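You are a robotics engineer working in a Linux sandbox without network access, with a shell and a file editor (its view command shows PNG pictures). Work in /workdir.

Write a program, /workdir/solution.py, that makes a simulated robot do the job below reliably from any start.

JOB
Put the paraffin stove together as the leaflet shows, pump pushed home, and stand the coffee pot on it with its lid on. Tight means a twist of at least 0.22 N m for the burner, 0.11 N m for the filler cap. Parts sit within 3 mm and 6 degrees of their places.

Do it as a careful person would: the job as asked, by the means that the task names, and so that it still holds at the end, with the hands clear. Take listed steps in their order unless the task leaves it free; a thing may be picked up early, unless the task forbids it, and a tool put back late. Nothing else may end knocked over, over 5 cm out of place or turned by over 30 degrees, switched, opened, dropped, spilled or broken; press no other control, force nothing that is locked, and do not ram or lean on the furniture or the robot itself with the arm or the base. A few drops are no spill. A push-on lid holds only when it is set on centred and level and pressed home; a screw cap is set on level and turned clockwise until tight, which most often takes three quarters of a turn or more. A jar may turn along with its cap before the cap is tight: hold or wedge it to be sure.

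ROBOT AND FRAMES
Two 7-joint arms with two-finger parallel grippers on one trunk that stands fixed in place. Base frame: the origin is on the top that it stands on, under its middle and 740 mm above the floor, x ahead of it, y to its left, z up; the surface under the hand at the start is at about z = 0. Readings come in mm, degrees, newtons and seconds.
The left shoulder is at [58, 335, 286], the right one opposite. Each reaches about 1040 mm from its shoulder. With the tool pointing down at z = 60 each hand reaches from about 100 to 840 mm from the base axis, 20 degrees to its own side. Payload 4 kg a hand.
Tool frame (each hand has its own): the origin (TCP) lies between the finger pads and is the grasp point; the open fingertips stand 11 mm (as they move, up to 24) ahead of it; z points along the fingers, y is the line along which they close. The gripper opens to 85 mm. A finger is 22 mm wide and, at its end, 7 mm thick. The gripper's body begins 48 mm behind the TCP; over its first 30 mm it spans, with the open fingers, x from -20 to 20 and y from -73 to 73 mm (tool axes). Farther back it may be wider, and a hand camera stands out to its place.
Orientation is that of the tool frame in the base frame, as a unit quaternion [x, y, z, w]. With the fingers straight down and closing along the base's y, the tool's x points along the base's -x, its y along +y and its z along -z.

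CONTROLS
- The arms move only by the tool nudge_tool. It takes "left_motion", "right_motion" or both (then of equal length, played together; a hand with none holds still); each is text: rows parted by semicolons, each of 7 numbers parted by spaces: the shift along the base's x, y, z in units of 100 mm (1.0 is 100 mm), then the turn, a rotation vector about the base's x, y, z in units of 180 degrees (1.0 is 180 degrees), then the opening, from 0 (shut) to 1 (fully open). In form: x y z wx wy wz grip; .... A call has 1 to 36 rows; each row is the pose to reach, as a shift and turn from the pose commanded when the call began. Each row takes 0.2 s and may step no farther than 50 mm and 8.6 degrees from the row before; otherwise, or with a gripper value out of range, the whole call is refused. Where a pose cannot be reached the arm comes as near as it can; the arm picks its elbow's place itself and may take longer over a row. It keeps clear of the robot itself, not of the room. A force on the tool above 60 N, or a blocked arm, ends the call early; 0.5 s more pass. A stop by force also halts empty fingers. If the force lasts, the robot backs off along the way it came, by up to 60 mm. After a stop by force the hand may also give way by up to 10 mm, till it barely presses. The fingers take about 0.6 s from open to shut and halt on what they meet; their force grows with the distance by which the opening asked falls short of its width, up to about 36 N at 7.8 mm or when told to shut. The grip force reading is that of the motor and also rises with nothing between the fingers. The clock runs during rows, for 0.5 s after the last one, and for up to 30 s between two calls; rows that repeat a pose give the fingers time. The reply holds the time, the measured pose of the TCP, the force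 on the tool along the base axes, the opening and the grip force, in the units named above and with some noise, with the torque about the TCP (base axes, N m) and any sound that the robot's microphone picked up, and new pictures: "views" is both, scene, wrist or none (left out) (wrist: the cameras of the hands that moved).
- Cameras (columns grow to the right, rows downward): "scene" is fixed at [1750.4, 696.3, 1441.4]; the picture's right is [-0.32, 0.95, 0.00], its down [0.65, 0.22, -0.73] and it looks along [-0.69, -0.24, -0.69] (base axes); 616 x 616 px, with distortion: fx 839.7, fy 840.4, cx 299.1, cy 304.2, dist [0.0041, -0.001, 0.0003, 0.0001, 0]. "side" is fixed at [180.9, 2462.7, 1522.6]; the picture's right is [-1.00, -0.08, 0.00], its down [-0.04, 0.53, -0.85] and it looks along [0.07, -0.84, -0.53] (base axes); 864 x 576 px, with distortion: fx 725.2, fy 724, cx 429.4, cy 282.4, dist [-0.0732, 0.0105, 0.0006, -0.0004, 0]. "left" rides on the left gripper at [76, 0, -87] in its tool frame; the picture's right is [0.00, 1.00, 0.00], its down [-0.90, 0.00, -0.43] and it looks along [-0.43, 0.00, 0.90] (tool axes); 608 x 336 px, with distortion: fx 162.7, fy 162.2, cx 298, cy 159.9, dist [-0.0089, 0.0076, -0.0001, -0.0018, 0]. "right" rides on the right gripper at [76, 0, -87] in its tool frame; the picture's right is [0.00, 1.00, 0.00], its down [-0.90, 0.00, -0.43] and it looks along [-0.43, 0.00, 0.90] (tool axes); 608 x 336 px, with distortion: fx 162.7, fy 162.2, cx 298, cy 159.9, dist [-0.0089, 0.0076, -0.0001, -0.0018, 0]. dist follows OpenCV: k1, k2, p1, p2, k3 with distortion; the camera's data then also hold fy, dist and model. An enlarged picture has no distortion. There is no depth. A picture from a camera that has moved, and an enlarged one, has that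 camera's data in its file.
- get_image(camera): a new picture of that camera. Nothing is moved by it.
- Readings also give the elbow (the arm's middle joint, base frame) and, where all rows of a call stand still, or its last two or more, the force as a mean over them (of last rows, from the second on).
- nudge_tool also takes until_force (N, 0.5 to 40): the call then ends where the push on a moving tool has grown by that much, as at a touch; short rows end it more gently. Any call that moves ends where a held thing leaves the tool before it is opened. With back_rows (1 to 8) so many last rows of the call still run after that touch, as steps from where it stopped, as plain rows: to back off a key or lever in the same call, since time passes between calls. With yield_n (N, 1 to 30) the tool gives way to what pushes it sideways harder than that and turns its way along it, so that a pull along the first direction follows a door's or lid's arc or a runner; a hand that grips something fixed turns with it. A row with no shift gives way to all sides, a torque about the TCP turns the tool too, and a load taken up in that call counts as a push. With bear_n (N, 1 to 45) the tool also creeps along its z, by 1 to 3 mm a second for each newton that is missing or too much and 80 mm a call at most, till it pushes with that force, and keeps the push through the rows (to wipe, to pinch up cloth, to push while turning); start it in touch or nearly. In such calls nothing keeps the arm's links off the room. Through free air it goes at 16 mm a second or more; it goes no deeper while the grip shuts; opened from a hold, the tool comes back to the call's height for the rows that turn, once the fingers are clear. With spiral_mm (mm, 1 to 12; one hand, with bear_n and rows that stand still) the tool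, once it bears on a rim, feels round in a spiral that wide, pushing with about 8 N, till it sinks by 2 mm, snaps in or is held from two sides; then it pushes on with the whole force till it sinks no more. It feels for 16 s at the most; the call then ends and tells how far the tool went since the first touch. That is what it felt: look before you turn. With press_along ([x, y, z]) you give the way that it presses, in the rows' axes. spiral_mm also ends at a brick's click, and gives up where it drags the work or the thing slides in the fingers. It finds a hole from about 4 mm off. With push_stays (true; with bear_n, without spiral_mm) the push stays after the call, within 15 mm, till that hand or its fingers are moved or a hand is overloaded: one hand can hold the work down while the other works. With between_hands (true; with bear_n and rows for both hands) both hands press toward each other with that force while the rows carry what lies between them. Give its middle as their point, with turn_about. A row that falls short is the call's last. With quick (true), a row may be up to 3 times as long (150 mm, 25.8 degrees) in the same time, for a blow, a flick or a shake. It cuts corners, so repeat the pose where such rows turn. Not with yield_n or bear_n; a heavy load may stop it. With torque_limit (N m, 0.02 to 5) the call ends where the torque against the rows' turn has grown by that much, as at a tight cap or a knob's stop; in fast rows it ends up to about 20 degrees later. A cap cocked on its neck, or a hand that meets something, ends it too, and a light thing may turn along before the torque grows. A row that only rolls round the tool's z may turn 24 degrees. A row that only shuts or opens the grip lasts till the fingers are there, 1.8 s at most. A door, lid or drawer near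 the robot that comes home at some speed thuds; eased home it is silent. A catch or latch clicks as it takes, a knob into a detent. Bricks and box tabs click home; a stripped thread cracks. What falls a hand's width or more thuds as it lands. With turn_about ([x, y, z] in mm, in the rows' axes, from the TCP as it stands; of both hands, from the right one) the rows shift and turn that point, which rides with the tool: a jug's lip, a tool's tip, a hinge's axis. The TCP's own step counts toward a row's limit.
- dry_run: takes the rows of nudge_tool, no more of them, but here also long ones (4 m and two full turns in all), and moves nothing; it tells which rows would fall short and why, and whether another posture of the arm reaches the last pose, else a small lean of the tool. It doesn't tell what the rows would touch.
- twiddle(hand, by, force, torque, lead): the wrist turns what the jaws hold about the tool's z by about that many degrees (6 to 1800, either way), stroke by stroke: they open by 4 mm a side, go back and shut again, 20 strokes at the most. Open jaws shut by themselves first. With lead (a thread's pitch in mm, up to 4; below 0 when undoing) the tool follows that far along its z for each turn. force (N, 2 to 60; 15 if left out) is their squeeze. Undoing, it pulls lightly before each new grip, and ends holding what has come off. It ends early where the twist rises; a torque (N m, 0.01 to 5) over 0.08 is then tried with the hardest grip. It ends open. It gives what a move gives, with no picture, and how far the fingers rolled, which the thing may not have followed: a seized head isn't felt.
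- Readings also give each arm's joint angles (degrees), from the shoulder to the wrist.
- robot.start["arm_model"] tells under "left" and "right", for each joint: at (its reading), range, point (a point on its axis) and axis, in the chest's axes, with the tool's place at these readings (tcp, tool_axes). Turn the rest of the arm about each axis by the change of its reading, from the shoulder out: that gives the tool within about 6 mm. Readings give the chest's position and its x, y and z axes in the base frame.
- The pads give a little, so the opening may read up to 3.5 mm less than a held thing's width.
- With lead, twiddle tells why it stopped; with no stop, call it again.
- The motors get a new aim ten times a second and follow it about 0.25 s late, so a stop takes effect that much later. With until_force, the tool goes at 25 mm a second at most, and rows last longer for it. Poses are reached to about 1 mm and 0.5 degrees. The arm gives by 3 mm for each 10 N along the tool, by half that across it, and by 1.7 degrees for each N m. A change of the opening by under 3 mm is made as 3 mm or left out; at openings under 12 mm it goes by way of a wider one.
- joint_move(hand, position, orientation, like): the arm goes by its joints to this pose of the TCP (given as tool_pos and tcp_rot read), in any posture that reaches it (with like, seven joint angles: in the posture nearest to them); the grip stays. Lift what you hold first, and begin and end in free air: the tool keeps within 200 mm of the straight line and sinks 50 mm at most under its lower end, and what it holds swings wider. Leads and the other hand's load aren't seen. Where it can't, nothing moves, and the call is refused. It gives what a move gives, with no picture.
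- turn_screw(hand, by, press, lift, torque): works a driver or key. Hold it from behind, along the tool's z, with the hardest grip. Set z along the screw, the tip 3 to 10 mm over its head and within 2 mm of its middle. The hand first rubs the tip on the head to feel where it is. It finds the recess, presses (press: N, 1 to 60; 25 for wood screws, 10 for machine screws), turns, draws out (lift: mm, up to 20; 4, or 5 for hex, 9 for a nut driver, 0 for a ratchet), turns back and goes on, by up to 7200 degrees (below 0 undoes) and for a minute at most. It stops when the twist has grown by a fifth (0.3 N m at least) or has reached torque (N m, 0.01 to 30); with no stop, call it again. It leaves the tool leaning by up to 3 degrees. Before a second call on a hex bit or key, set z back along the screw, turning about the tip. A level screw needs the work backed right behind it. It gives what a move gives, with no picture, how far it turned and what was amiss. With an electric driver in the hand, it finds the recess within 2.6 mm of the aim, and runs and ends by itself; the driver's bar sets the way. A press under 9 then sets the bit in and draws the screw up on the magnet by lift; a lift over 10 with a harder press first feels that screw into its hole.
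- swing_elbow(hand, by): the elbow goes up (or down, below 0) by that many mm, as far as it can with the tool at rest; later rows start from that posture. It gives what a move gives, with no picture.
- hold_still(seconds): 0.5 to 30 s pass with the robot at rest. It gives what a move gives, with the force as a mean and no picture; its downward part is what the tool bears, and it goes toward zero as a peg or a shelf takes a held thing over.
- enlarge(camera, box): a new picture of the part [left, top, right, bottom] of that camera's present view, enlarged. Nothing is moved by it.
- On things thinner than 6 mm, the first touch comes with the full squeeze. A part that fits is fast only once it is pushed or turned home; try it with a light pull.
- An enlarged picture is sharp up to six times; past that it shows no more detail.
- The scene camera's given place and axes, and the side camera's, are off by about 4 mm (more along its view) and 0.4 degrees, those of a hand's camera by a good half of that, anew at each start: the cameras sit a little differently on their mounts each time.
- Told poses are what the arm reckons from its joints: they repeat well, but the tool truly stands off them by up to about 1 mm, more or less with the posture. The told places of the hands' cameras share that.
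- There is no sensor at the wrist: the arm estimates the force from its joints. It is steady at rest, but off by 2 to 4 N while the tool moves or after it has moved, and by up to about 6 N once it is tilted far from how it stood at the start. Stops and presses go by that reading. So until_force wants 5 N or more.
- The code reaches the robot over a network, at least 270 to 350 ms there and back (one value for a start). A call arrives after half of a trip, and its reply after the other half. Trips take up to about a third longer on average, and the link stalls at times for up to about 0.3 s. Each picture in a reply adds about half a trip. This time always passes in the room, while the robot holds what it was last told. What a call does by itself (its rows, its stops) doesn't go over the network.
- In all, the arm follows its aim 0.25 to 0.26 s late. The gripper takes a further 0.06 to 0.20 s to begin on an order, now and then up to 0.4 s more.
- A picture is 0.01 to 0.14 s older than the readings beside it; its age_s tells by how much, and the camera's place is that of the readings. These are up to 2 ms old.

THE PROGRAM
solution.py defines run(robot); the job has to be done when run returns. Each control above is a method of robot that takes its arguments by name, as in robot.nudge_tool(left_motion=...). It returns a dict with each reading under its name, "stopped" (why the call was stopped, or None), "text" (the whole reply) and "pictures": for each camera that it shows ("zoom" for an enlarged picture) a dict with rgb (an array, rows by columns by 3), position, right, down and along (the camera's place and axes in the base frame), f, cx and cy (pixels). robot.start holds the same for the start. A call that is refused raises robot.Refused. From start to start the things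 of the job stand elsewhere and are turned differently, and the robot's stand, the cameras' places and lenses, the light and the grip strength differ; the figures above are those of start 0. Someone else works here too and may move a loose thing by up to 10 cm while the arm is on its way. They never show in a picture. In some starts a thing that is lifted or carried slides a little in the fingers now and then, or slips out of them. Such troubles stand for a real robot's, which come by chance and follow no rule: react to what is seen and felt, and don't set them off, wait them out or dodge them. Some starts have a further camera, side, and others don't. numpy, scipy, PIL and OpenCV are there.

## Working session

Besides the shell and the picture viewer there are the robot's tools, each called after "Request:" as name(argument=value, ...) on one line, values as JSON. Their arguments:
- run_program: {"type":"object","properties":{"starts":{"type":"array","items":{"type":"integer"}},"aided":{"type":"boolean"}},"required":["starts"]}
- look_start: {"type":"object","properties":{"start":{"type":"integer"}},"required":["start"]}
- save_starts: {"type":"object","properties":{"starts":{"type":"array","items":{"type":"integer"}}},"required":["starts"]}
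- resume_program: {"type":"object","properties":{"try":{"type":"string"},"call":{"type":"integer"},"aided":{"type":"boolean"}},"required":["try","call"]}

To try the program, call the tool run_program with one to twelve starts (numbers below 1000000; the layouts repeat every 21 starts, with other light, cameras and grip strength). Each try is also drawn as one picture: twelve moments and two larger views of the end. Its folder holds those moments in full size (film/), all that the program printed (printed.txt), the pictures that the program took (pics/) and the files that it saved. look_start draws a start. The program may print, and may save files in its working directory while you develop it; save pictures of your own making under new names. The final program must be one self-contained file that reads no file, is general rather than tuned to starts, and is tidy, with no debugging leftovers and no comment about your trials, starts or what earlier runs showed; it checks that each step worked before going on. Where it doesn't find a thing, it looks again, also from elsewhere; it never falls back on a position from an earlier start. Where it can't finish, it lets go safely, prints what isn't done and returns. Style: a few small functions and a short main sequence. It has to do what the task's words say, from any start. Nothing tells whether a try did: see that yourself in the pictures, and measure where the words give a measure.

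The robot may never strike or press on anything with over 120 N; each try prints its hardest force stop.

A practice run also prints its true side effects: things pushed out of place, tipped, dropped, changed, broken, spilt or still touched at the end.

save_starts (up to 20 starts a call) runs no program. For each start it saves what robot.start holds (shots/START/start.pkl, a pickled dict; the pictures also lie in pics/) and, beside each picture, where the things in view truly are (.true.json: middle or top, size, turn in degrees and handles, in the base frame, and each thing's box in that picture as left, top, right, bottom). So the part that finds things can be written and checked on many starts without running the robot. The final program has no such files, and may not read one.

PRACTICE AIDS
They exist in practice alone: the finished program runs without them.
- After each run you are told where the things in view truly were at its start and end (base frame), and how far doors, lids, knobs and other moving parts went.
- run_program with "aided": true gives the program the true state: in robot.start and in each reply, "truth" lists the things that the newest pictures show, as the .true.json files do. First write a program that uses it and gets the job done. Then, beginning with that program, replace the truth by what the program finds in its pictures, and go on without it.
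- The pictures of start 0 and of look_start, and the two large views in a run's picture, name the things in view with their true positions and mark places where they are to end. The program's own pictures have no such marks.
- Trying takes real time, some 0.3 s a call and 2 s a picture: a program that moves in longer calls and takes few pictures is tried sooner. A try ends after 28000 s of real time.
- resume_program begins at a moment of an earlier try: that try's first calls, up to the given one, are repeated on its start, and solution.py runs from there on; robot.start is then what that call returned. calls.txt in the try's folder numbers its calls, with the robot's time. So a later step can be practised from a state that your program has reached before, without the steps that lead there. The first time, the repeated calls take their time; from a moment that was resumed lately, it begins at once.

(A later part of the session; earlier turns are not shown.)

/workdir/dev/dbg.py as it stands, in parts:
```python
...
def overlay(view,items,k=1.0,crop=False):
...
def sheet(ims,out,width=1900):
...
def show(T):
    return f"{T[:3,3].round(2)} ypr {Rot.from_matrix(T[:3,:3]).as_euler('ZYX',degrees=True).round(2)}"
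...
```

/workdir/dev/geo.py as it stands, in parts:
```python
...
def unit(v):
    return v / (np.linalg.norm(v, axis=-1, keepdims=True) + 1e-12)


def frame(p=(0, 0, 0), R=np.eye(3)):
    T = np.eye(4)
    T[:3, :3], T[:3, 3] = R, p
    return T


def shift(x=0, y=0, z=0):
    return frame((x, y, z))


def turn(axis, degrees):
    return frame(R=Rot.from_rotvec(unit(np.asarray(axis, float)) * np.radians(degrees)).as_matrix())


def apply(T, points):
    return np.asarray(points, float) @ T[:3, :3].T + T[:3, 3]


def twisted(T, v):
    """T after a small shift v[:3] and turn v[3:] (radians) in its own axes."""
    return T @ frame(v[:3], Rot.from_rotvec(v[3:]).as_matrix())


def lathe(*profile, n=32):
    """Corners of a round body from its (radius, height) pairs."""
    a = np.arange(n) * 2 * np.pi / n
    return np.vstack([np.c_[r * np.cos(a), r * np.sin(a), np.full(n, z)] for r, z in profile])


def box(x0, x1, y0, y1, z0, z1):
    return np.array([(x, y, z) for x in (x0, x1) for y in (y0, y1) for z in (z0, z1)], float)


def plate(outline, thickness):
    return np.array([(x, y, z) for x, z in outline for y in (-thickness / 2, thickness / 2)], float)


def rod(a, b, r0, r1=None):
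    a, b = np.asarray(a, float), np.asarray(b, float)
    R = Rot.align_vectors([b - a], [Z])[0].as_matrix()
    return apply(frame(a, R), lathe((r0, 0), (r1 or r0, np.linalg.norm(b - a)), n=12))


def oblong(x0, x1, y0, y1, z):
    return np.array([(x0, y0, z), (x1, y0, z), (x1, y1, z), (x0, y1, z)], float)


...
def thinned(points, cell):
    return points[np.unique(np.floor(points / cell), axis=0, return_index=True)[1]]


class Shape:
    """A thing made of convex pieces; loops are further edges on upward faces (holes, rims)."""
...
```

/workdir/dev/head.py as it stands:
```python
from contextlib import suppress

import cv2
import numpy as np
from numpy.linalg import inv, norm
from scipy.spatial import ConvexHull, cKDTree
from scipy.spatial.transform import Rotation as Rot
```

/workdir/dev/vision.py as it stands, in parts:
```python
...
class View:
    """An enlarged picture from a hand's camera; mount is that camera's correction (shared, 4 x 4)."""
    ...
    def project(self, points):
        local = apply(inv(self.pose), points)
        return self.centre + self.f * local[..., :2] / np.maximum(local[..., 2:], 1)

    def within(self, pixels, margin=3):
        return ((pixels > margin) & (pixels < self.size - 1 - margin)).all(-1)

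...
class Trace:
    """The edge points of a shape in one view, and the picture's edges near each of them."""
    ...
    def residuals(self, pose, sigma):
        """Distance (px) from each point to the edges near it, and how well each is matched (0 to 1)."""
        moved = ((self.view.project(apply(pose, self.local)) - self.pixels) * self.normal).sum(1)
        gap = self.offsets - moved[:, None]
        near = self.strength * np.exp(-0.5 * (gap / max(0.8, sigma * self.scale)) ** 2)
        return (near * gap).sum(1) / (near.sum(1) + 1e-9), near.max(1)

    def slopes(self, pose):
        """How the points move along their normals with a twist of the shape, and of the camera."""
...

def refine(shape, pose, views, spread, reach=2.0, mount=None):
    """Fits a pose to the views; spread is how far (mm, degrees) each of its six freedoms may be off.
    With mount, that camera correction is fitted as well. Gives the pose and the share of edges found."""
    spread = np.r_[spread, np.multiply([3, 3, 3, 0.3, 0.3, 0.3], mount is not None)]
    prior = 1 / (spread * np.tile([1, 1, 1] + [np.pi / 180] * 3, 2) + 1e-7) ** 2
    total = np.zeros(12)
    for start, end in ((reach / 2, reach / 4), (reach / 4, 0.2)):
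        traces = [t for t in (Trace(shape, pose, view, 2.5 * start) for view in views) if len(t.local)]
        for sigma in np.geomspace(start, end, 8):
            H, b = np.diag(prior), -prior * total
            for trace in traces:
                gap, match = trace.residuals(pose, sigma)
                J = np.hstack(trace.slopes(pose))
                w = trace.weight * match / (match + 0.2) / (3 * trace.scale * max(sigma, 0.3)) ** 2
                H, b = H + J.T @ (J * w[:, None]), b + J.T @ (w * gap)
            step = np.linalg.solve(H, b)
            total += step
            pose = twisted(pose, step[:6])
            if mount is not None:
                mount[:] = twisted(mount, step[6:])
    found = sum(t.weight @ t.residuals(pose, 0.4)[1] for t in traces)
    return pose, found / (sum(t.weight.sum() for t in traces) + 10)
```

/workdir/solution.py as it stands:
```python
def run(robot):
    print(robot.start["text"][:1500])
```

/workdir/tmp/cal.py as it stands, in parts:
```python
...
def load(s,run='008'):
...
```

View /workdir/start0/pics/000_side.png

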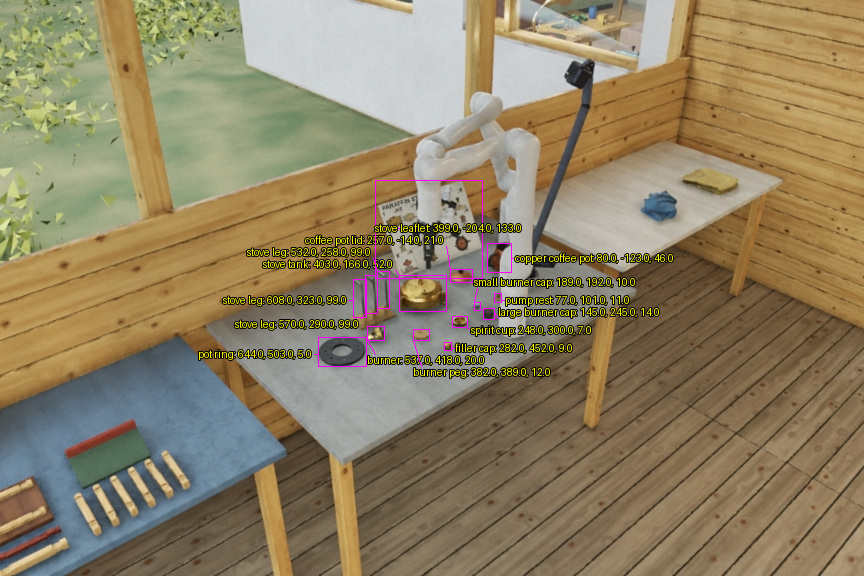

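```bash
cd /workdir && cp dev/motion.py tmp/motion_old.py && cat > dev/motion.py <<'E'
# ---------------------------------------------------------------- the arms

DOWN = frame(R=np.diag([-1.0, 1, -1]))
FULL = 85.0
JOINT_LIMITS = np.array([(-168, 168), (-120, 120), (-1, 1), (14, 141), (-168, 168), (-113, 113), (-168, 168)])


class Failed(Exception):
    """A step could not be done."""


def fingertip(opening):
    """How far the fingertips stand ahead of the TCP."""
    return np.sqrt(57.15 ** 2 - (opening / 2 - 5.5) ** 2) - 32.85


def hand_spheres(opening):
    """The gripper, its camera and the wrist as rows of x, y, z, radius in the tool frame."""
    tip, y = fingertip(opening), opening / 2
    finger = [(x, y + 3.5, tip - z, 3.5) for x in (-8, 0, 8) for z in (3, 11, 19)]
    finger += [(x, y + r, tip - z, r) for x in (-4, 4) for z, r in ((28, 8), (38, 10), (52, 13))]
    finger += [(0, 0.6 * y + 27, -48, 14), (0, 27, -65, 20), (0, 53, -68, 20), (0, 40, -92, 26)]
    finger += [(78, 12, -99, 20), (78, 34, -99, 20)]
    body = [(0, 0, -68, 22), (0, 0, -112, 42), (50, 0, -120, 28), (0, 0, -165, 62)]
    body += [(0, 0, z, 48) for z in (-220, -265, -310)]
    return np.array(finger + [(x, -y, z, r) for x, y, z, r in finger] + body, float)


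@cache
def finger_shape(opening):
    """The fingers and the palm, as far as they block the hand's camera."""
    tip, y = fingertip(opening), opening / 2
    finger = np.vstack([box(-11.5, 11.5, y - 0.5, y + 8, tip - 1, tip + 0.5), box(-14, 14, y - 0.5, y + 14, tip - 38, tip - 20)])
    link = np.vstack([box(-15, 15, y - 1, y + 18, tip - 40, tip - 30), box(-21, 21, 5, 73, -80, -60)])
    mirror = np.array([1, -1, 1])
    return Shape([finger, finger * mirror, link, link * mirror, box(-32, 32, -45, 45, -90, -52)], step=50)


def ball_points(spheres):
    a = np.arange(60)
    z = 1 - (2 * a + 1) / 60
    ball = np.c_[np.sqrt(1 - z * z) * np.cos(2.4 * a), np.sqrt(1 - z * z) * np.sin(2.4 * a), z]
    return (spheres[:, None, :3] + spheres[:, None, 3:] * ball).reshape(-1, 3)


def chain(a, b, radius, count):
    return np.c_[np.linspace(a, b, count), np.full(count, radius)]


def beyond(value, start, scale):
    return np.maximum(0, value - start) / scale


class Arm:
    """The geometry of one arm. A posture is a row of seven joint angles, signed alike for both arms;
    planned postures keep the elbow straight above the line from the shoulder to the wrist."""

    def __init__(self, cell, side):
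        model = cell.reading["arm_model"][side]
        points = np.array([*model["point"], model["tcp"]]) + cell.reading["chest position"]
        self.cell, self.side, self.shoulder = cell, side, np.r_[points[0, :2], points[1, 2]]
        self.upper, self.fore, self.length = norm(np.diff(points[[1, 3, 5, 7]], axis=0), axis=1)
        self.outward = np.sign(self.shoulder[1])
        self.signs = np.where([1, 0, 1, 0, 1, 0, 1], self.outward, 1) * [-1, 1, 1, 1, 1, 1, 1]
        self.held, self.in_hand, self.grip = None, None, FULL

    def read(self, name):
        return np.array(self.cell.reading[f"{self.side}_{name}"], float)

    @property
    def pose(self):
        return frame(self.read("tool_pos"), Rot.from_quat(self.read("tcp_rot")).as_matrix())

    @property
    def posture(self):
        return self.read("joint angles") * self.signs

    @property
    def other(self):
        return next(hand for hand in self.cell.hands if hand is not self)

    def forward(self, postures):
        """Elbow, wrist and tool pose for each posture."""
        upper = Rot.from_euler("ZYZ", postures[:, :3], degrees=True)
        fore = upper * Rot.from_euler("YZ", postures[:, 3:5], degrees=True)
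        tool = fore * Rot.from_euler("YZ", postures[:, 5:] + [0, 180], degrees=True)
        elbow = self.shoulder + self.upper * upper.apply(Z)
        wrist = elbow + self.fore * fore.apply(Z)
        poses = np.tile(np.eye(4), (len(postures), 1, 1))
        poses[:, :3, :3], poses[:, :3, 3] = tool.as_matrix(), wrist + self.length * tool.apply(Z)
        return elbow, wrist, poses

    def inverse(self, poses):
        """The posture for each tool pose; it lies outside the joint limits where the pose is out of reach."""
        x, y, z = (poses[:, :3, 3] - self.length * poses[:, :3, 2] - self.shoulder).T
        bend = np.arccos(np.clip((x * x + y * y + z * z - self.upper ** 2 - self.fore ** 2) / (2 * self.upper * self.fore), -1, 1))
        lift = np.arctan2(np.hypot(x, y), z) - np.arctan2(self.fore * np.sin(bend), self.upper + self.fore * np.cos(bend))
        bearing = np.arctan2(y, x)
        M = Rot.from_euler("ZY", np.c_[bearing, lift + bend]).as_matrix().transpose(0, 2, 1) @ poses[:, :3, :3]
        side = np.where(M[:, 0, 2] < -0.4 * np.abs(M[:, 1, 2]), -1, 1)
        roll, spin = np.arctan2(side * M[:, 1, 2], side * M[:, 0, 2]), np.arctan2(-side * M[:, 2, 1], side * M[:, 2, 0])
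        return np.degrees(np.c_[bearing, lift, 0 * lift, bend, roll, side * np.arccos(np.clip(M[:, 2, 2], -1, 1)), spin])

    def strain(self, postures):
        """How awkward each posture is; infinite where it can't be taken."""
        bearing, _, _, bend, _, wrist, spin = np.abs(postures).T
        strain = (beyond(-bend, -45, 15) + beyond(bend, 128, 8) + beyond(-wrist, -28, 10) + beyond(wrist, 102, 8)
                  + beyond(spin, 125, 30) + beyond(bearing, 100, 25))
        return np.where(((postures > JOINT_LIMITS[:, 0]) & (postures < JOINT_LIMITS[:, 1])).all(1), strain, np.inf)

    def spheres(self, postures, opening, load=False):
        """The hand, (with load) what it holds, and the arm, as spheres in the base frame for each posture."""
        local = hand_spheres(opening)
        if load and self.held:
            skin = thinned(apply(self.in_hand, self.held.shape.skin), 14)
            local = np.vstack([local, np.c_[skin, np.full(len(skin), 5)]])
        elbow, wrist, poses = self.forward(postures)
        arm = [wrist + f * (elbow - wrist) for f in (0.2, 0.4, 0.6, 0.8, 1)]
        arm += [elbow + f * (self.shoulder - elbow) for f in (0.15, 0.3, 0.45, 0.6)]
        centres = local[:, :3] @ poses[:, :3, :3].transpose(0, 2, 1) + poses[:, None, :3, 3]
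        return np.concatenate([centres, np.stack(arm, 1)], 1), np.r_[local[:, 3], np.full(len(arm), 52)]

    def body_points(self, posture=None):
        """Points on the arm as it stands now, or in the given posture."""
        centres, radii = self.spheres((self.posture if posture is None else posture)[None], self.grip, True)
        return ball_points(np.vstack([np.c_[centres[0], radii], chain(centres[0, -1], self.shoulder, 52, 5)]))

    def clearance(self, postures, obstacles, opening=None, load=False):
        """The least gap (mm, up to 40) to the obstacles and the wall in each posture; below 0 where it meets the table."""
        centres, radii = self.spheres(postures, self.grip if opening is None else opening, load)
        gaps = np.empty(centres.shape[:2])
        for group in (radii < 15, radii >= 15):
            gaps[:, group] = obstacles.query(centres[:, group], distance_upper_bound=radii[group].max() + 40)[0]
        if self.cell.wall is not None:
            gaps = np.minimum(gaps, self.cell.wall[2] - centres[..., :2] @ self.cell.wall[:2])
        height = centres[..., 2] - radii
        gaps = np.minimum(gaps - radii, np.where(radii > 4, height, np.where(height < 0.5, -1, 40)))
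        return np.minimum(gaps.min(1), 40)

    def raised(self, posture, height, radius=None):
        """The posture with the tool at least this high and the wrist at this radius, as far as the arm allows."""
        _, (wrist,), (pose,) = self.forward(posture[None])
        x, y, z = wrist - self.shoulder
        z = min(620, z + max(0, height - pose[2, 3]))
        furthest, nearest = np.sqrt(max((self.upper + self.fore - 25) ** 2 - z * z, 1)), np.sqrt(max(280 ** 2 - z * z, 120 ** 2))
        scale = np.clip(radius or np.hypot(x, y), nearest, furthest) / np.hypot(x, y)
        result = self.inverse((frame(self.shoulder + [scale * x, scale * y, z] - wrist) @ pose)[None])[0]
        if np.abs(result - posture)[[4, 6]].max() > 100:
            result[4:] = posture[4:]
        return np.clip(result, *JOINT_LIMITS.T)

    def detours(self, start, end):
        """Lists of postures to pass through: none, then ever higher ones, then ones at other radii."""
        yield []
        for height in (160, 230, 300, 370, 440, 520):
            yield [self.raised(start, height), self.raised(end, height)]
        for height in (300, 400, 520):
            first, last = self.raised(start, height), self.raised(end, height)
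            for radius in (400, 250, 560, 150):
                a, b = self.raised(start, height, radius), self.raised(end, height, radius)
                yield [first, a, b, last]
                for fraction in (0.5, 0, 1):
                    there = a[0] + fraction * (b[0] - a[0])
                    yield [first, np.r_[there, a[1:]], np.r_[there, b[1:]], last]

    def route(self, goal):
        """Postures along a clear way to the goal posture, which is the last of them, or None."""
        obstacles = self.cell.obstacles(extra=self.other.body_points())
        ends = np.array([self.posture, goal])
        at_ends, best = self.clearance(ends, obstacles, load=True), (-np.inf, None)
        for vias in self.detours(*ends):
            postures = sweep([ends[0], *vias, goal], [2, 2, 2, 2, 3.5, 3.5, 8])
            from_ends = norm(self.forward(postures)[2][:, None, :3, 3] - self.forward(ends)[2][:, :3, 3], axis=2)
            wanted = np.minimum(30, (at_ends - 1 + 0.15 * from_ends).min(1))
            gaps = self.clearance(postures, obstacles, load=True)
            if (gaps >= wanted).all():
                return [*vias, goal]
            if (gaps >= np.minimum(10, wanted - 1)).all() and (gaps - wanted).min() > best[0]:
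                best = (gaps - wanted).min(), [*vias, goal]
        return best[1]


def sweep(corners, steps):
    """Postures along straight lines between the given ones, no further apart than the steps."""
    lines = [np.linspace(a, b, int(np.abs((b - a) / steps).max()) + 2)[1:] for a, b in zip(corners, corners[1:])]
    return np.vstack([corners[0], *lines])


class Hand(Arm):
    """An arm's moves, its gripper and its camera."""

    def __init__(self, cell, side):
        super().__init__(cell, side)
        picture = cell.reading["pictures"][side]
        self.mount, self.parked = np.eye(4), False
        self.camera = inv(self.pose) @ View(picture, self.mount).told
        self.f, self.centre, self.size = picture["f"], np.array([picture["cx"], picture["cy"]]), np.array(picture["rgb"].shape[1::-1])

    def rows(self, poses):
        here, grip = self.pose, self.grip / FULL
        rows = [(*(T[:3, 3] - here[:3, 3]) / 100, *Rot.from_matrix(T[:3, :3] @ here[:3, :3].T).as_rotvec() / np.pi, grip) for T in poses]
        return {f"{self.side}_motion": "; ".join(" ".join(f"{v:.5f}" for v in row) for row in rows)}

    def reaches(self, *poses):
        """Whether the robot says that it can follow these poses."""
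        return "every row is in reach" in self.cell.robot.dry_run(**self.rows(poses))["text"]

    def play(self, poses, **options):
        """One call of rows. Gives why it was stopped, or None."""
        self.parked = False
        return self.cell.call("nudge_tool", **self.rows(poses), **options)["stopped"]

    def move(self, goal, step=30, **options):
        """A straight move, with rows of about that many mm. Gives why it was stopped, or None."""
        distance, angle = apart(self.pose, goal)
        count = min(34, int(max(distance / step, angle / 6)) + 1)
        return self.play([between(self.pose, goal, (i + 1) / count) for i in range(count)], **options)

    def settle(self, goal, tolerance=0.35):
        """A straight move in free air, corrected until the tool is there."""
        for _ in range(4):
            distance, angle = apart(self.pose, goal)
            if distance < tolerance and angle < 0.3:
                break
            if self.move(goal):
                raise Failed(f"the {self.side} hand was stopped on its way")

    def take_posture(self, goal):
        """Goes to a posture by a clear way. Gives whether it got there."""
        way = self.route(goal)
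        if way is None:
            return False
        self.parked = False
        corners = [self.posture]
        corners += [q for q, before in zip(way, corners + way) if np.abs(q - before).max() > 0.3]
        postures = sweep(corners, [50, 40, 60, 50, 70, 60, 170])[1:]
        for posture, pose in zip(postures, self.forward(postures)[2] if len(postures) else ()):
            try:
                reply = self.cell.call("joint_move", hand=self.side, position=pose[:3, 3].tolist(), like=(posture * self.signs).tolist(),
                                       orientation=Rot.from_matrix(pose[:3, :3]).as_quat().tolist())
            except self.cell.robot.Refused as refusal:
                log("refused", posture, refusal)
                return False
            if reply["stopped"]:
                raise Failed(f"the {self.side} hand was stopped on its way")
        return True

    def travel(self, goal):
        return self.take_posture(self.inverse(goal[None])[0])

    def set_grip(self, opening):
        self.grip = np.clip(opening, 0, FULL)
        self.play([self.pose])
        return float(self.read("opening"))

    def park(self):
        """Takes the hand high up and outward, as far aside as the wall allows."""
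        if self.parked:
            return
        postures = np.array([(self.outward * bearing, -5, 0, 60, 0, 105, 0) for bearing in (60, 45, 30, 15, 0, -15, -30)], float)
        roomy = self.clearance(postures, self.cell.obstacles(extra=self.other.body_points()), FULL) >= 39
        if not any(self.take_posture(posture) for posture in postures[roomy]):
            raise Failed(f"the {self.side} arm found no way aside")
        self.parked = True

    def picture(self, box):
        reply = self.cell.call("enlarge", camera=self.side, box=[int(v) for v in box])
        view = View(reply["pictures"]["zoom"], self.mount)
        view.blockers = [(finger_shape(round(float(self.read("opening")))), self.pose)]
        return view

    def zoom(self, points, margin=8):
        """An enlarged picture that holds the points, with a margin in mm."""
        local = apply(inv(self.pose @ self.camera @ self.mount), points)
        depth = np.maximum(local[:, 2:], 30)
        pixels = self.centre + self.f * local[:, :2] / depth
        low, high = (pixels - self.f * margin / depth).min(0), (pixels + self.f * margin / depth).max(0)
        half = self.size / 2 * np.clip(((high - low) / self.size).max(), 1 / 6, 1)
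        middle = np.clip((low + high) / 2, half, self.size - half)
        return self.picture([*(middle - half), *(middle + half)])

    def go_see(self, point, distance, slant, seen=(), ignored=()):
        """Points the camera at a point from about slant degrees off the vertical, unlike the views already seen."""
        aim = apply(self.camera, distance * unit(np.array([0, -0.28, 1])))
        poses = np.array([frame(point) @ turn(Z, yaw) @ turn(Y, lean) @ DOWN @ frame(-aim)
                          for lean in range(-55, 46, 10) for yaw in range(0, 360, 15)])
        postures, cameras = self.inverse(poses), poses @ self.camera
        rays = unit(cameras[:, :3, 3] - point)
        cost = self.strain(postures) + np.abs(np.degrees(np.arccos(rays[:, 2])) - slant) / 12 + tilt(poses) / 60
        cost += np.abs(postures - self.posture).max(1) / 200
        for view in seen:
            cost += np.maximum(0, 2 * cameras[:, :3, 0] @ view.told[:3, 0]) + 3 * np.exp((rays @ unit(view.told[:3, 3] - point) - 1) / 0.1)
        sight = point + rays[:, None] * np.arange(25, distance, 10)[:, None]
        cost += 6 * (self.cell.obstacles(*ignored).query(sight, distance_upper_bound=20)[0].min(1) < 14)
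        cost[self.clearance(postures, self.cell.obstacles(extra=self.other.body_points()), load=True) < 25] = np.inf
        return any(self.take_posture(postures[i]) for i in np.argsort(cost)[:8] if np.isfinite(cost[i]))


class Cell:
    """The robot's latest readings and what is known of the things around it."""

    def __init__(self, robot):
        self.robot, self.reading = robot, dict(robot.start)
        self.things, self.wall = [], None
        self.hands = [Hand(self, side) for side in ("left", "right")]
        trunk = [chain((0, 0, 20), (0, 0, 100), 55, 4), chain((-40, 0, 110), (50, 0, 110), 35, 4), chain((0, 0, 100), (-100, 0, 820), 30, 30)]
        trunk += [chain(hand.shoulder * [1, 1, 0], hand.shoulder, 52, 12) for hand in self.hands]
        self.trunk = ball_points(np.vstack(trunk))

    def call(self, control, **arguments):
        reply = getattr(self.robot, control)(**arguments)
        self.reading.update(reply)
        trace(self, control, arguments, reply)
        return reply

    def obstacles(self, *ignored, extra=None):
        ignored += tuple(hand.held for hand in self.hands)
        clouds = [apply(t.pose, t.shape.skin) for t in self.things if t.pose is not None and t not in ignored]
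        return cKDTree(np.vstack([self.trunk, *clouds] + ([] if extra is None else [extra])))
E
python3 - <<'E'
s=open('/workdir/dev/geo.py').read()
s=s.replace('''def lathe(''','''def between(A, B, fraction):
    swing = Rot.from_matrix(B[:3, :3] @ A[:3, :3].T).as_rotvec()
    return frame(A[:3, 3] + fraction * (B[:3, 3] - A[:3, 3]), Rot.from_rotvec(fraction * swing).as_matrix() @ A[:3, :3])


def apart(A, B):
    """Distance (mm) and angle (degrees) between two poses."""
    return norm(A[:3, 3] - B[:3, 3]), np.degrees(Rot.from_matrix(A[:3, :3].T @ B[:3, :3]).magnitude())


def tilt(T):
    """Degrees by which the z axis of a pose (or of each of an array of poses) is off the vertical."""
    return np.degrees(np.arccos(np.minimum(1, np.abs(T[..., 2, 2]))))


def lathe(''',1)
open('/workdir/dev/geo.py','w').write(s)
s=open('/workdir/dev/head.py').read()
s=s.replace('from contextlib import suppress\n','from contextlib import suppress\nfrom functools import cache\n')
open('/workdir/dev/head.py','w').write(s)
s=open('/workdir/dev/vision.py').read()
old=s[s.index('def refine('):]
new='''def refine(shape, pose, views, spread, reach=2.0, mount=None, about=None):
    """Fits a pose to the views; spread is how far (mm, degrees) each of its six freedoms may be off, in its own axes
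    or in those of the pose "about". With mount, that camera correction is fitted as well.
    Gives the pose and the share of its edges that were found."""
    spread = np.r_[spread, np.multiply([3, 3, 3, 0.3, 0.3, 0.3], mount is not None)]
    axes = np.eye(12)
    if about is not None:
        own = inv(about) @ pose
        axes[:3, :3] = axes[3:6, 3:6] = own[:3, :3]
        axes[:3, 3:6] = np.cross(own[:3, 3], own[:3, :3].T).T
    axes /= (spread * np.tile([1, 1, 1] + [np.pi / 180] * 3, 2) + 1e-5)[:, None]
    prior, total = axes.T @ axes, np.zeros(12)
    for start, end in ((reach / 2, reach / 4), (reach / 4, 0.2)):
        traces = [t for t in (Trace(shape, pose, view, 2.5 * start) for view in views) if len(t.local)]
        for sigma in np.geomspace(start, end, 8):
            H, b = prior, -prior @ total
            for trace in traces:
                gap, match = trace.residuals(pose, sigma)
                J = np.hstack(trace.slopes(pose))
                w = trace.weight * match / (match + 0.2) / (3 * trace.scale * max(sigma, 0.3)) ** 2
                H, b = H + J.T @ (J * w[:, None]), b + J.T @ (w * gap)
            step = np.linalg.solve(H, b)
            total += step
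            pose = twisted(pose, step[:6])
            if mount is not None:
                mount[:] = twisted(mount, step[6:])
    found = sum(t.weight @ t.residuals(pose, 0.4)[1] for t in traces)
    return pose, found / (sum(t.weight.sum() for t in traces) + 10)
'''
open('/workdir/dev/vision.py','w').write(s.replace(old,new))
E
cat > dev/parts.py <<'E'
# ---------------------------------------------------------------- the stove's parts (mm)

SOCKETS = [turn(Z, angle) @ shift(91) for angle in (60, 180, 300)]
FILLER_STUD = shift(-23.9, -45.7)
TUBE = shift(z=38) @ turn(Y, 90)


def tank_shape():
    """The pump's tube points along x."""
    body = lathe((73.6, 2.9), (81.7, 19), (81.7, 49.7), (75.7, 62), (58, 70), (10, 77), n=48)
    centre = [lathe((8.4, 70), (8.4, 90)), lathe((4.85, 90), (4.85, 103), (3.85, 104), n=16)]
    filler = [lathe((11, 65), (11, 78)), lathe((4.85, 78), (4.85, 87), (3.85, 88), n=16)]
    pieces = [body, *centre, *(apply(FILLER_STUD, piece) for piece in filler), apply(TUBE, lathe((11.2, 70), (11.2, 94)))]
    pieces += [apply(socket, box(-8.2, 8.2, -5.3, 5.3, 2, 58)) for socket in SOCKETS]
    return Shape(pieces, [apply(TUBE, lathe((9, 94.01))), *(apply(socket, oblong(-6.6, 6.6, -3.6, 3.6, 58)) for socket in SOCKETS)])


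def pump_shape():
    """From the leather at the origin along z to the knob."""
    return Shape([lathe((6.9, 0), (6.9, 10.4)), lathe((2.4, 10.4), (2.4, 78.5), n=12), lathe((4.7, 50.6), (6.9, 56.6), (6.9, 67)),
                  lathe((11.4, 67), (11.4, 74.5)), lathe((8.3, 78.5), (9.8, 80), (9.8, 94.5), (8.3, 96))], step=1)


def burner_shape():
    return Shape([lathe((10.3, 0), (10.3, 15)), lathe((23.5, 35.7), (23.5, 43.8)), lathe((23.5, 43.8), (23.5, 50)),
                  lathe((7, 40), (7, 55.8), (5.6, 58), n=16)], [lathe((21.5, 50))], step=1)


def leg_shape():
    """The foot is at the origin and the arm points along -x."""
    return Shape([plate([(-4.8, 0), (4.8, 0), (4.8, 164), (-1.9, 164), (-4.8, 159)], 3.8),
                  plate([(-55.9, 148.7), (-55.9, 156.2), (0, 156.2), (0, 145.6)], 3.4),
                  plate([(-11.4, 146.3), (-4.6, 138.8), (0, 150), (-11.4, 150)], 3.0),
                  plate([(-6.8, 156), (-1.9, 163.8), (0, 156)], 3.0)], step=1)


def pot_shape():
    """The handle points along x."""
    handle = [(44, 0, 76.7), (85, 0, 77.9), (92.7, 0, 48), (88.2, 0, 34), (58, 0, 24)]
    spout = [((-58, 0, 32.3), 9.9), ((-76, 0, 46.7), 7.4), ((-82, 0, 71.8), 5.8), ((-95.6, 0, 88.4), 4.2)]
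    pieces = [lathe((55.2, 0.5), (60.8, 5.1), (60.8, 35.6), (40.4, 90.5), n=48)]
    pieces += [rod(a, b, 5.1) for a, b in zip(handle, handle[1:])] + [rod(a, b, ra, rb) for (a, ra), (b, rb) in zip(spout, spout[1:])]
    return Shape(pieces)


def lid_shape():
    return Shape([lathe((38, 0), (38, 9.5)), lathe((44.1, 9.5), (44.1, 11), (30, 18), (8, 23)), lathe((4.5, 20), (4.5, 30), n=12),
                  lathe((11, 30), (11, 37.9), (7.9, 41))], step=1)


def stand_shape():
    return Shape([box(-39.7, 39.7, -74.8, 74.8, 0, 10.3)] + [box(14.5, 34.5, y - 8.5, y + 8.5, 10.3, 44.5) for y in (-50, 0, 50)])


LEG_PLACES = [shift(23.9, y, 18) @ turn(Y, -3) for y in (-50, 0, 50)]
SHAPES = {
    "tank": tank_shape(), "pump": pump_shape(), "burner": burner_shape(), "leg": leg_shape(), "pot": pot_shape(), "lid": lid_shape(),
    "filler cap": Shape([lathe((13.3, 0), (13.55, 9), (13.55, 17.2), (5, 18))], step=1),
    "spirit cup": Shape([lathe((25.2, 0), (25.2, 13.7))], [lathe((22.3, 13.7))], step=1),
    "small cap": Shape([lathe((11, 0), (11, 19), (10, 20.1))], [lathe((10, 20.11))], step=1),
    "large cap": Shape([lathe((19.6, 0), (19.6, 22.5), (18, 26.2), (3, 28))], step=1),
    "ring": Shape([lathe((80.1, 0), (80.1, 8), n=48)], [lathe((34.1, 8))]),
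    "peg": Shape([lathe((27.2, 0), (27.2, 10.2)), lathe((4.5, 10.2), (4.5, 22), n=16)], step=1),
    "leg stand": stand_shape(),
    "pump rest": Shape([box(-50, 50, -20, 20, 0, 5)]),
    "leaflet": Shape([np.vstack([box(-210, 210, -97, 97, 0, 1), box(-210, 210, 0, 60, 264, 265)])], step=6),
}


class Thing:
    def __init__(self, kind, pose=None):
        self.kind, self.shape, self.pose = kind, SHAPES[kind], pose

    @property
    def corners(self):
        return apply(self.pose, self.shape.corners)
E
cat > tmp/t1.py <<'E'
for _f in ('head','geo','vision','motion','parts','dbg'): exec(open(f'/workdir/dev/{_f}.py').read())
class R: start=pickle.load(open('shots/9/start.pkl','rb'))
c=Cell(R)
for h in c.hands:
    print(h.upper,h.fore,h.length,h.shoulder,h.signs,apart(h.forward(h.posture[None])[2][0],h.pose))
    q=np.random.uniform(*JOINT_LIMITS.T,(2000,7)); q[:,2]=0; q[:,1]=np.abs(q[:,1])*.6
    P=h.forward(q)[2]; q2=h.inverse(P); print(np.abs(h.forward(q2)[2]-P).max(), h.inverse(h.pose[None]),h.posture)
E
python3 tmp/t1.py
```

```text
420.7920388980761 314.4103846885468 309.5006462028795 [ 60.2 330.  285.7] [-1.  1.  1.  1.  1.  1.  1.] (np.float64(5.842058976098718), np.float64(0.0829261776228189))
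5.45981038158061e-10 [[-34.22   5.54   0.    87.03  -0.06  87.52 145.78]] [-11.4   6.9 -26.   86.3   2.9  87.6 142.7]
420.8760031173077 314.49341805513194 309.5000323101761 [  60.2 -330.   285.7] [ 1.  1. -1.  1. -1.  1. -1.] (np.float64(15.958591696985465), np.float64(0.08603179356036662))
2.376054908381775e-11 [[   6.02   13.37    0.     90.06    0.     76.57 -173.98]] [ -41.8   32.2   78.4   88.5  -31.6   85.2 -142.4]
```

```bash
cd /workdir && cat > dev/devrun.py <<'E'
# ---- development only
LOG = None
def log(*a):
    print(*a, file=LOG, flush=True)
def trace(cell, control, arguments, reply): pass
class Counted:
    def __init__(self, robot):
        self.robot, self.n, self.start, self.Refused, self.t0 = robot, 0, robot.start, robot.Refused, time.process_time()
    def __getattr__(self, name):
        def call(**a):
            self.n += 1
            try: r = getattr(self.robot, name)(**a)
            except self.Refused as e:
                log(f'#{self.n} {name} REFUSED {e}'); raise
            sides = [s for s in ('left', 'right') if f'{s}_motion' in a or a.get('hand') == s]
            opts = {k: v for k, v in a.items() if k not in ('left_motion', 'right_motion', 'position', 'orientation', 'like', 'hand')}
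            extra = [l for l in r.get('text', '').split('\n') if l and not l.startswith(('time:', 'left_', 'right_', 'chest ', 'head pan', 'hardest press', 'stops so far', 'left joints allow', 'right joints allow', 'truth'))]
            if name == 'enlarge': extra = []
            if name == 'dry_run': sides, extra = [], extra[:2]
            log(f'#{self.n} t={r.get("time")} {name} {opts or ""}', *[f'{s[0].upper()} p={r[s + "_tool_pos"]} F={r[s + "_contact_force"]} T={r[s + "_ft_torque"]} w={r[s + "_opening"]}' + (f' q={np.round(r[s + "_joint angles"]).astype(int).tolist()}' if name == 'joint_move' else '') for s in sides], ' | '.join(extra)[:420])
            return r
        return call
def at(t, dx=0, z=0, dyaw=0): return shift(t['centre'][0], t['centre'][1], z) @ turn(Z, t['yaw'] + dyaw) @ shift(dx)
def truth_poses(T):
    W = {}
    for t in T:
        n = t['name']
        simple = {'spirit cup': 'spirit cup', 'small burner cap': 'small cap', 'large burner cap': 'large cap', 'filler cap': 'filler cap', 'burner peg': 'peg', 'pot ring': 'ring', 'coffee pot lid': 'lid', 'copper coffee pot': 'pot', 'stove leaflet': 'leaflet'}
        if n in simple: W[simple[n]] = at(t)
        elif n == 'stove tank': W['tank'] = at(t, 2.5)
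        elif n == 'pump plunger': W['pump'] = at(t, -48, 20, -90) @ turn(Y, 90); W['pump rest'] = at(t, 0, 0, -90)
        elif n == 'burner': W['burner'] = frame(t['centre']) @ turn(Y, t['tilt']) @ shift(z=-29)
        elif n == 'leg stand': W['leg stand'] = at(t, 0, 0, -90)
    if 'leg stand' not in W:
        L = [t for t in T if t['name'] == 'stove leg']; t = dict(L[0], centre=np.mean([l['centre'] for l in L], 0)); W['leg stand'] = at(t, 6)
    return W
def layout_of(start):
    A = pickle.load(open('/workdir/tmp/allth.pkl', 'rb')); p = np.r_[start['left_tool_pos'], start['right_tool_pos']]
    S = pickle.load(open('/workdir/tmp/startpos.pkl', 'rb'))
    k = min(S, key=lambda k: norm(S[k] - p)); return k, list(A[k].values())
def save(cell, name):
    robot = cell.robot; cell.robot = None; pics = cell.reading.pop('pictures', None)
    pickle.dump(cell, open(f'ck_{name}_{robot.n}.pkl', 'wb')); cell.robot = robot
    log(f'==== checkpoint {name} call {robot.n} cpu {time.process_time() - robot.t0:.0f}')
def restore(robot, pattern):
    f = sorted(glob.glob('/workdir/runs/' + pattern))[-1]
    cell = pickle.load(open(f, 'rb')); cell.robot = robot; robot.n = int(f.split('_')[-1][:-4]); cell.reading.update(robot.start); return cell
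def begin(robot):
    global LOG
    import __main__
    for c in (Cell, Hand, Arm, Thing, Shape, View):
        c.__module__ = '__main__'; setattr(__main__, c.__name__, c)
    LOG = open('log.txt', 'w')
    return Counted(robot)
SHOT = [0]
def keep(name, views, items):
    SHOT[0] += 1
    sheet([overlay(v, items) for v in views], f'fit{SHOT[0]:03d}_{name.replace(" ", "_")}.jpg')
E
python3 - <<'E'
import pickle,numpy as np
S={}
for s in range(40):
    d=pickle.load(open(f'/workdir/shots/{s}/start.pkl','rb')); p=np.r_[d['left_tool_pos'],d['right_tool_pos']]
    if s<21: S[s]=p
    else: print(s,np.abs(p-S[s-21]).max().round(1),end='; ')
pickle.dump(S,open('/workdir/tmp/startpos.pkl','wb'))
print(min((np.linalg.norm(S[a]-S[b]),a,b) for a in S for b in S if a<b))
E
```

```text
21 143.8; 22 124.4; 23 41.6; 24 175.7; 25 80.5; 26 80.7; 27 39.3; 28 90.7; 29 134.2; 30 98.8; 31 65.3; 32 103.2; 33 23.2; 34 23.7; 35 65.0; 36 39.5; 37 40.0; 38 153.9; 39 103.2; (np.float64(13.198484761517136), 1, 8)
```

```bash
cd /workdir && python3 - <<'E'
import json,glob,numpy as np,pickle
A=pickle.load(open('tmp/allth.pkl','rb'))
def th(s):
    o={}
    for f in glob.glob(f'shots/{s}/pics/*.true.json'):
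        d=json.load(open(f)); d=d if isinstance(d,list) else d.get('things',d)
        for t in d: o[t['name']]=t
    return o
for s in range(21,40):
    a,b=th(s-21),th(s)
    print(s,max(np.abs(np.subtract(a[k]['centre'],b[k]['centre'])).max() for k in a if k in b and 'leg' not in k),end='; ')
print(); print(A[1]['pump rest'] if 'pump rest' in A[1] else A[1].keys()); print(A[1]['pump plunger'])
E
```

```text
21 0.0; 22 1.0; 23 0.0; 24 0.0; 25 1.0; 26 0.0; 27 0.0; 28 1.0; 29 0.0; 30 0.0; 31 1.0; 32 0.0; 33 0.0; 34 0.0; 35 0.0; 36 0.0; 37 0.0; 38 1.0; 39 0.0; 
{'name': 'pump rest', 'centre': [220.0, -71.0, 11.0], 'size': [100.0, 40.0, 21.0], 'yaw': -107.0, 'tilt': 0, 'foot_top_z': [0.0, 21.0], 'box': [-40, -41, 56, 18]}
{'name': 'pump plunger', 'centre': [219.0, -72.0, 20.0], 'size': [23.0, 23.0, 96.0], 'yaw': -16.0, 'tilt': 90, 'foot_top_z': [7.0, 33.0], 'box': [-72, -46, 39, 2]}
```

```bash
cd /workdir && python3 - <<'E'
s=open('dev/devrun.py').read()
old=s[s.index('def layout_of'):s.index('def save(')]
new='''def layout_of(start):
    A = pickle.load(open('/workdir/tmp/allth.pkl', 'rb'))
    k = min(A, key=lambda k: sum(norm(np.subtract(t['centre'], A[k][t['name']]['centre'])) if t['name'] in A[k] else 100 for t in start['truth'] if t['name'] != 'stove leg'))
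    return k, list(A[k].values())
def truth_world(cell, T):
    W = truth_poses(T)
    cell.things = [Thing(k, p) for k, p in W.items()] + [Thing('leg', W['leg stand'] @ p) for p in LEG_PLACES]
    if 'peg' in W:
        P = W['peg']; cell.wall = np.r_[P[:2, 1], P[:2, 1] @ P[:2, 3] + 575]
'''
open('dev/devrun.py','w').write(s.replace(old,new))
s=open('dev/parts.py').read()
s=s[:s.index('class Thing')]+'''class Thing:
    """Something on the table; its riders stand on it or are fitted to it."""

    def __init__(self, kind, pose=None):
        self.kind, self.shape, self.pose, self.riders = kind, SHAPES[kind], pose, []

    @property
    def corners(self):
        return apply(self.pose, self.shape.corners)

    def move_to(self, pose):
        for rider in self.riders:
            rider.move_to(pose @ inv(self.pose) @ rider.pose)
        self.pose = pose
'''
open('dev/parts.py','w').write(s)
s=open('dev/motion.py').read()
s=s.replace('''    def obstacles(self''','''    def the(self, kind):
        return next(thing for thing in self.things if thing.kind == kind)

    def obstacles(self''')
open('dev/motion.py','w').write(s)
E
cat > dev/manip.py <<'E'
# ---------------------------------------------------------------- taking and placing

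Grasp = namedtuple("Grasp", "pose width gape cost")
SPINS = np.array([turn(Z, angle) for angle in range(0, 360, 15)])
LEANS = (0, -12, 12, -24, 24, -36, 36, -48, 48)


def pinches(width, gape, places, leans=LEANS, depth=9, floor=-np.inf):
    """Grasps from above each place and closing along its y, leaned about that line. The fingers reach depth
    past the place, less where they would come below the floor."""
    grasps = []
    for place in places:
        for lean in leans:
            c, s = np.cos(np.radians(lean)), abs(np.sin(np.radians(lean)))
            rise = max(0, floor - (place[2, 3] - depth * c - 11 * s))
            pose = shift(z=rise) @ place @ turn(Y, lean) @ DOWN @ shift(z=depth - fingertip(width))
            grasps.append(Grasp(pose, width, gape, (lean / 25) ** 2))
    return grasps


def both_ways(*places):
    return [place @ turn(Z, angle) for place in places for angle in (0, 180)]


GRASPS = {
    "pump": pinches(19.6, 40, both_ways(shift(z=87) @ turn(Y, -90)), depth=7),
    "filler cap": pinches(27, 47, [shift(z=12)], floor=3),
    "spirit cup": pinches(50.5, 70, [shift(z=10)], floor=2),
    "burner": pinches(47, 67, [shift(z=43)], LEANS + (-60, 60, -72, 72)),
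    "small cap": pinches(22, 40, [shift(z=20)], floor=11.5),
    "large cap": pinches(39.3, 60, [shift(z=21)], floor=12),
    "leg": pinches(4, 26, both_ways(shift(-3, 0, 150))),
    "ring": pinches(46, 66, both_ways(shift(57) @ turn(Z, 90) @ shift(z=10)), floor=1.5),
    "pot": pinches(2, 22, both_ways(*(turn(Z, a) @ shift(43, 0, 82) @ turn(Y, -20) @ turn(Z, 90) for a in (60, 90, 120, 150, 210, 240, 270, 300)))),
    "lid": pinches(22, 44, [shift(z=35)], floor=25),
}
ROUND = {"pump", "filler cap", "spirit cup", "burner", "small cap", "large cap", "ring", "lid"}


def variants(thing, pose):
    """The poses in which the thing is the same as in this one."""
    return pose @ SPINS if thing.kind in ROUND else pose[None]


def tool_costs(hand, poses, away, obstacles, opening):
    """How bad each tool pose is, with the straight way to it from the pose shifted by away."""
    near, far = hand.inverse(poses), hand.inverse(poses + np.pad(away[..., None], [(0, 0)] * (away.ndim - 1) + [(0, 1), (3, 0)]))
    cost = np.maximum(hand.strain(near), hand.strain(far)) + (tilt(poses) / 45) ** 2
    cost[(np.abs(near - far).max(1) > 50) | (poses[:, 2, 2] > -0.15)] = np.inf
    ok = np.isfinite(cost)
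    if ok.any():
        gap = np.min([hand.clearance(near[ok] + f * (far - near)[ok], obstacles, opening) for f in (0, 0.15, 0.5, 1)], 0)
        cost[ok] += np.where(gap > 0.5, 6 / (1 + np.abs(gap)), np.inf)
    return cost


def best_tool(hand, thing, pose, grasp, obstacles, rise=None):
    """Cost and tool pose for the grasp on the thing at that pose; the hand comes along its fingers, or down by rise."""
    poses = variants(thing, pose) @ grasp.pose
    cost = grasp.cost + tool_costs(hand, poses, -HOVER * poses[:, :3, 2] if rise is None else rise, obstacles, grasp.gape)
    return cost.min(), poses[cost.argmin()]


HOVER = 70
UPRIGHT, HELD = (3, 3, 0.5, 0, 0, 3), (4, 0.5, 3, 0.7, 5, 0.7)


def blocked(view, cell, thing):
    view = copy(view)
    view.blockers = view.blockers + [(t.shape, t.pose) for t in cell.things
                                     if t is not thing and t.pose is not None and view.within(view.project(t.corners), -30).any()]
    return view


def refit(cell, thing, views, spread, reach=4, **options):
    views = [blocked(view, cell, thing) for view in views]
    pose, score = refine(thing.shape, thing.pose, views, spread, reach, **options)
    log(f"   fit {thing.kind} {score:.2f} {show(pose)} moved {show(inv(thing.pose) @ pose)}")
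    keep(thing.kind, views, [(thing.shape, pose)])
    thing.move_to(pose)
    return score


def calibrate(hand):
    cell, tank, views = hand.cell, hand.cell.the("tank"), []
    for slant in (35, 35, 35, 10):
        if hand.go_see(apply(tank.pose, 50 * Z), 290, slant, views, [tank]):
            views.append(hand.zoom(tank.corners))
    for reach in (6, 2):
        refit(cell, tank, views, (3, 3, 0, 0, 0, 2), reach, mount=hand.mount)
    log("   mount", show(hand.mount))


def pick(hand, thing, grasp, spread=UPRIGHT):
    cell = hand.cell
    hand.other.park()
    tool = best_tool(hand, thing, thing.pose, grasp, cell.obstacles(thing, extra=hand.other.body_points()))[1]
    hold = inv(thing.pose) @ tool
    hand.set_grip(FULL)
    if not hand.travel(tool @ shift(z=-HOVER)):
        raise Failed("no way")
    refit(cell, thing, [hand.zoom(thing.corners)], spread, about=frame(apply(thing.pose, thing.shape.corners.mean(0))))
    tool = thing.pose @ hold
    hand.grip = grasp.gape
    hand.settle(tool @ shift(z=-30), 1)
    if hand.move(tool, 5, until_force=10):
        raise Failed("met something")
    hand.settle(tool, 0.5)
    width = hand.set_grip(0)
    hand.held, hand.in_hand = thing, inv(hand.pose) @ thing.pose
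    return width


def look_in_hand(hand, views):
    thing = hand.held
    thing.pose = hand.pose @ hand.in_hand
    score = refit(hand.cell, thing, views, HELD, about=hand.pose)
    hand.in_hand = inv(hand.pose) @ thing.pose
    return score


def bring(hand, base, seat, entry, gape):
    """Takes the held thing to entry mm before its seat on the base; gives the tool pose for the seat."""
    cell, thing = hand.cell, hand.held
    way = (base.pose @ seat)[:3, 2]
    tool = best_tool(hand, thing, base.pose @ seat, Grasp(inv(hand.in_hand), 0, gape, 0), cell.obstacles(extra=hand.other.body_points()), (entry + 40) * way)[1]
    seat = inv(base.pose) @ tool @ hand.in_hand
    if not hand.travel(frame((entry + 40) * way) @ tool):
        raise Failed("no way")
    for gap in (40, 8):
        hand.settle(frame((entry + gap) * way) @ base.pose @ seat @ inv(hand.in_hand), 0.5 if gap < 20 else 2)
        thing.pose = hand.pose @ hand.in_hand
        views = [hand.zoom(np.vstack([thing.corners, apply(base.pose @ seat, entry * Z)])), hand.zoom(base.corners)]
        look_in_hand(hand, views[:1])
        refit(cell, base, views, (2, 2, 0.5, 0, 0, 1.5), 3)
    tool = base.pose @ seat @ inv(hand.in_hand)
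    hand.settle(frame((entry + 5) * way) @ tool, 0.25)
    return tool, way
E
python3 - <<'E'
s=open('/workdir/dev/head.py').read()
s=s.replace('from contextlib import suppress\n','from collections import namedtuple\nfrom contextlib import suppress\nfrom copy import copy\n')
open('/workdir/dev/head.py','w').write(s)
E
cat > dev/mk.sh <<'E'
cd /workdir/dev; cat head.py geo.py vision.py motion.py parts.py manip.py dbg.py devrun.py $1 > ../solution.py
E
cat > dev/lib.py <<'E'
for _f in ('head','geo','vision','motion','parts','manip','dbg','devrun'): exec(open(f'/workdir/dev/{_f}.py').read())
E
cat > dev/e2.py <<'E'
def choose(cell, thing, goal, entry, only=None):
    plans = []
    for hand in cell.hands:
        obstacles = cell.obstacles(thing)
        for g in GRASPS[thing.kind]:
            if only and not only(g): continue
            a = best_tool(hand, thing, thing.pose, g, obstacles)[0]
            b = best_tool(hand, thing, goal, g, obstacles, (entry + 40) * goal[:3, 2])[0] if np.isfinite(a) else 0
            plans.append((a + b, hand, g))
    plans.sort(key=lambda p: p[0]); log('plans', thing.kind, [(round(c, 1), h.side, round(g.cost, 1)) for c, h, g in plans[:4]])
    return plans[0][1:]
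def run(robot):
    robot = begin(robot); cell = Cell(robot)
    k, T = layout_of(robot.start); truth_world(cell, T); log('layout', k)
    for h in cell.hands: h.park()
    for h in cell.hands: calibrate(h); h.park()
    save(cell, 'cal')
    tank, pump = cell.the('tank'), cell.the('pump')
    seat = TUBE @ shift(z=27)
    hand, g = choose(cell, pump, tank.pose @ seat, 67)
    pick(hand, pump, g, (3, 3, 0.5, 0, 0, 3))
    hand.settle(shift(z=60) @ hand.pose, 2)
    tool, way = bring(hand, tank, seat, 67, 40)
    save(cell, 'pump')
    for d in (60, 50, 40, 30, 20, 10, 3, -2):
        hand.move(frame(d * way) @ tool, 2, until_force=30)
        log('d', d, (hand.pose - tool)[:3, 3] @ way)
    refit(cell, tank, [hand.zoom(tank.corners)], (20, 20, 0.5, 0, 0, 10), 20)
E
sh dev/mk.sh e2.py
```

```text
(no output)
```

Request:
run_program(starts=[7], aided=true)

```text
start 7: the program crashed; ended at 114 s after 41 calls; force stops 0; side effects: stove pump is still touched; picture: runs/010_start7/film.png
truly, at the start (base frame, mm): stove tank middle [377.0, 35.0, 52.0], turned -1.0 degrees; pump plunger middle [176.0, -182.0, 20.0], turned 31.0 degrees; spirit cup middle [202.0, -58.0, 7.0], turned 49.0 degrees; small burner cap middle [375.0, -110.0, 10.0], turned -164.0 degrees; large burner cap middle [159.0, 117.0, 14.0], turned 35.0 degrees; stove leg middle [485.0, 250.0, 99.0], turned -149.0 degrees; stove leg middle [459.0, 293.0, 99.0], turned -149.0 degrees; stove leg middle [433.0, 336.0, 99.0], turned -149.0 degrees; pot ring middle [344.0, 561.0, 5.0], turned -151.0 degrees; copper coffee pot middle [451.0, -338.0, 46.0], turned 104.0 degrees; coffee pot lid middle [488.0, -142.0, 21.0], turned 65.0 degrees; filler cap middle [219.0, 168.0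, 9.0], turned 162.0 degrees; burner middle [201.0, 418.0, 20.0], turned 121.0 degrees; stove leaflet middle [684.0, -111.0, 133.0], turned -90.0 degrees; leg stand middle [454.0, 290.0, 23.0], turned -59.0 degrees; burner peg middle [245.0, 245.0, 12.0], turned -90.0 degrees
truly, at the end (base frame, mm): stove tank middle [377.0, 35.0, 52.0], turned -1.0 degrees; pump plunger middle [176.0, -183.0, 80.0], turned 31.0 degrees; spirit cup middle [202.0, -58.0, 7.0], turned 49.0 degrees; small burner cap middle [375.0, -110.0, 10.0], turned -164.0 degrees; large burner cap middle [159.0, 117.0, 14.0], turned 35.0 degrees; stove leg middle [485.0, 250.0, 99.0], turned -149.0 degrees; stove leg middle [459.0, 293.0, 99.0], turned -149.0 degrees; stove leg middle [433.0, 336.0, 99.0], turned -149.0 degrees; pot ring middle [344.0, 561.0, 5.0], turned -151.0 degrees; copper coffee pot middle [451.0, -338.0, 46.0], turned 104.0 degrees; coffee pot lid middle [488.0, -142.0, 21.0], turned 65.0 degrees; filler cap middle [219.0, 168.0, 9.0], turned 162.0 degrees; burner middle [201.0, 418.0, 20.0], turned 121.0 degrees; pump rest middle [177.0, -181.0, 11.0], turned -60.0 degrees
solution.py:758: UserWarning: Gimbal lock detected. Setting third angle to zero since it is not possible to uniquely determine all angles.
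  refit(cell, thing, [hand.zoom(thing.corners)], spread, about=frame(apply(thing.pose, thing.shape.corners.mean(0))))
Traceback (most recent call last):
  File "solution.py", line 936, in run
    tool, way = bring(hand, tank, seat, 67, 40)
                ~~~~~^^^^^^^^^^^^^^^^^^^^^^^^^^
  File "solution.py", line 785, in bring
    raise Failed("no way")
<run_path>.Failed: no way
```

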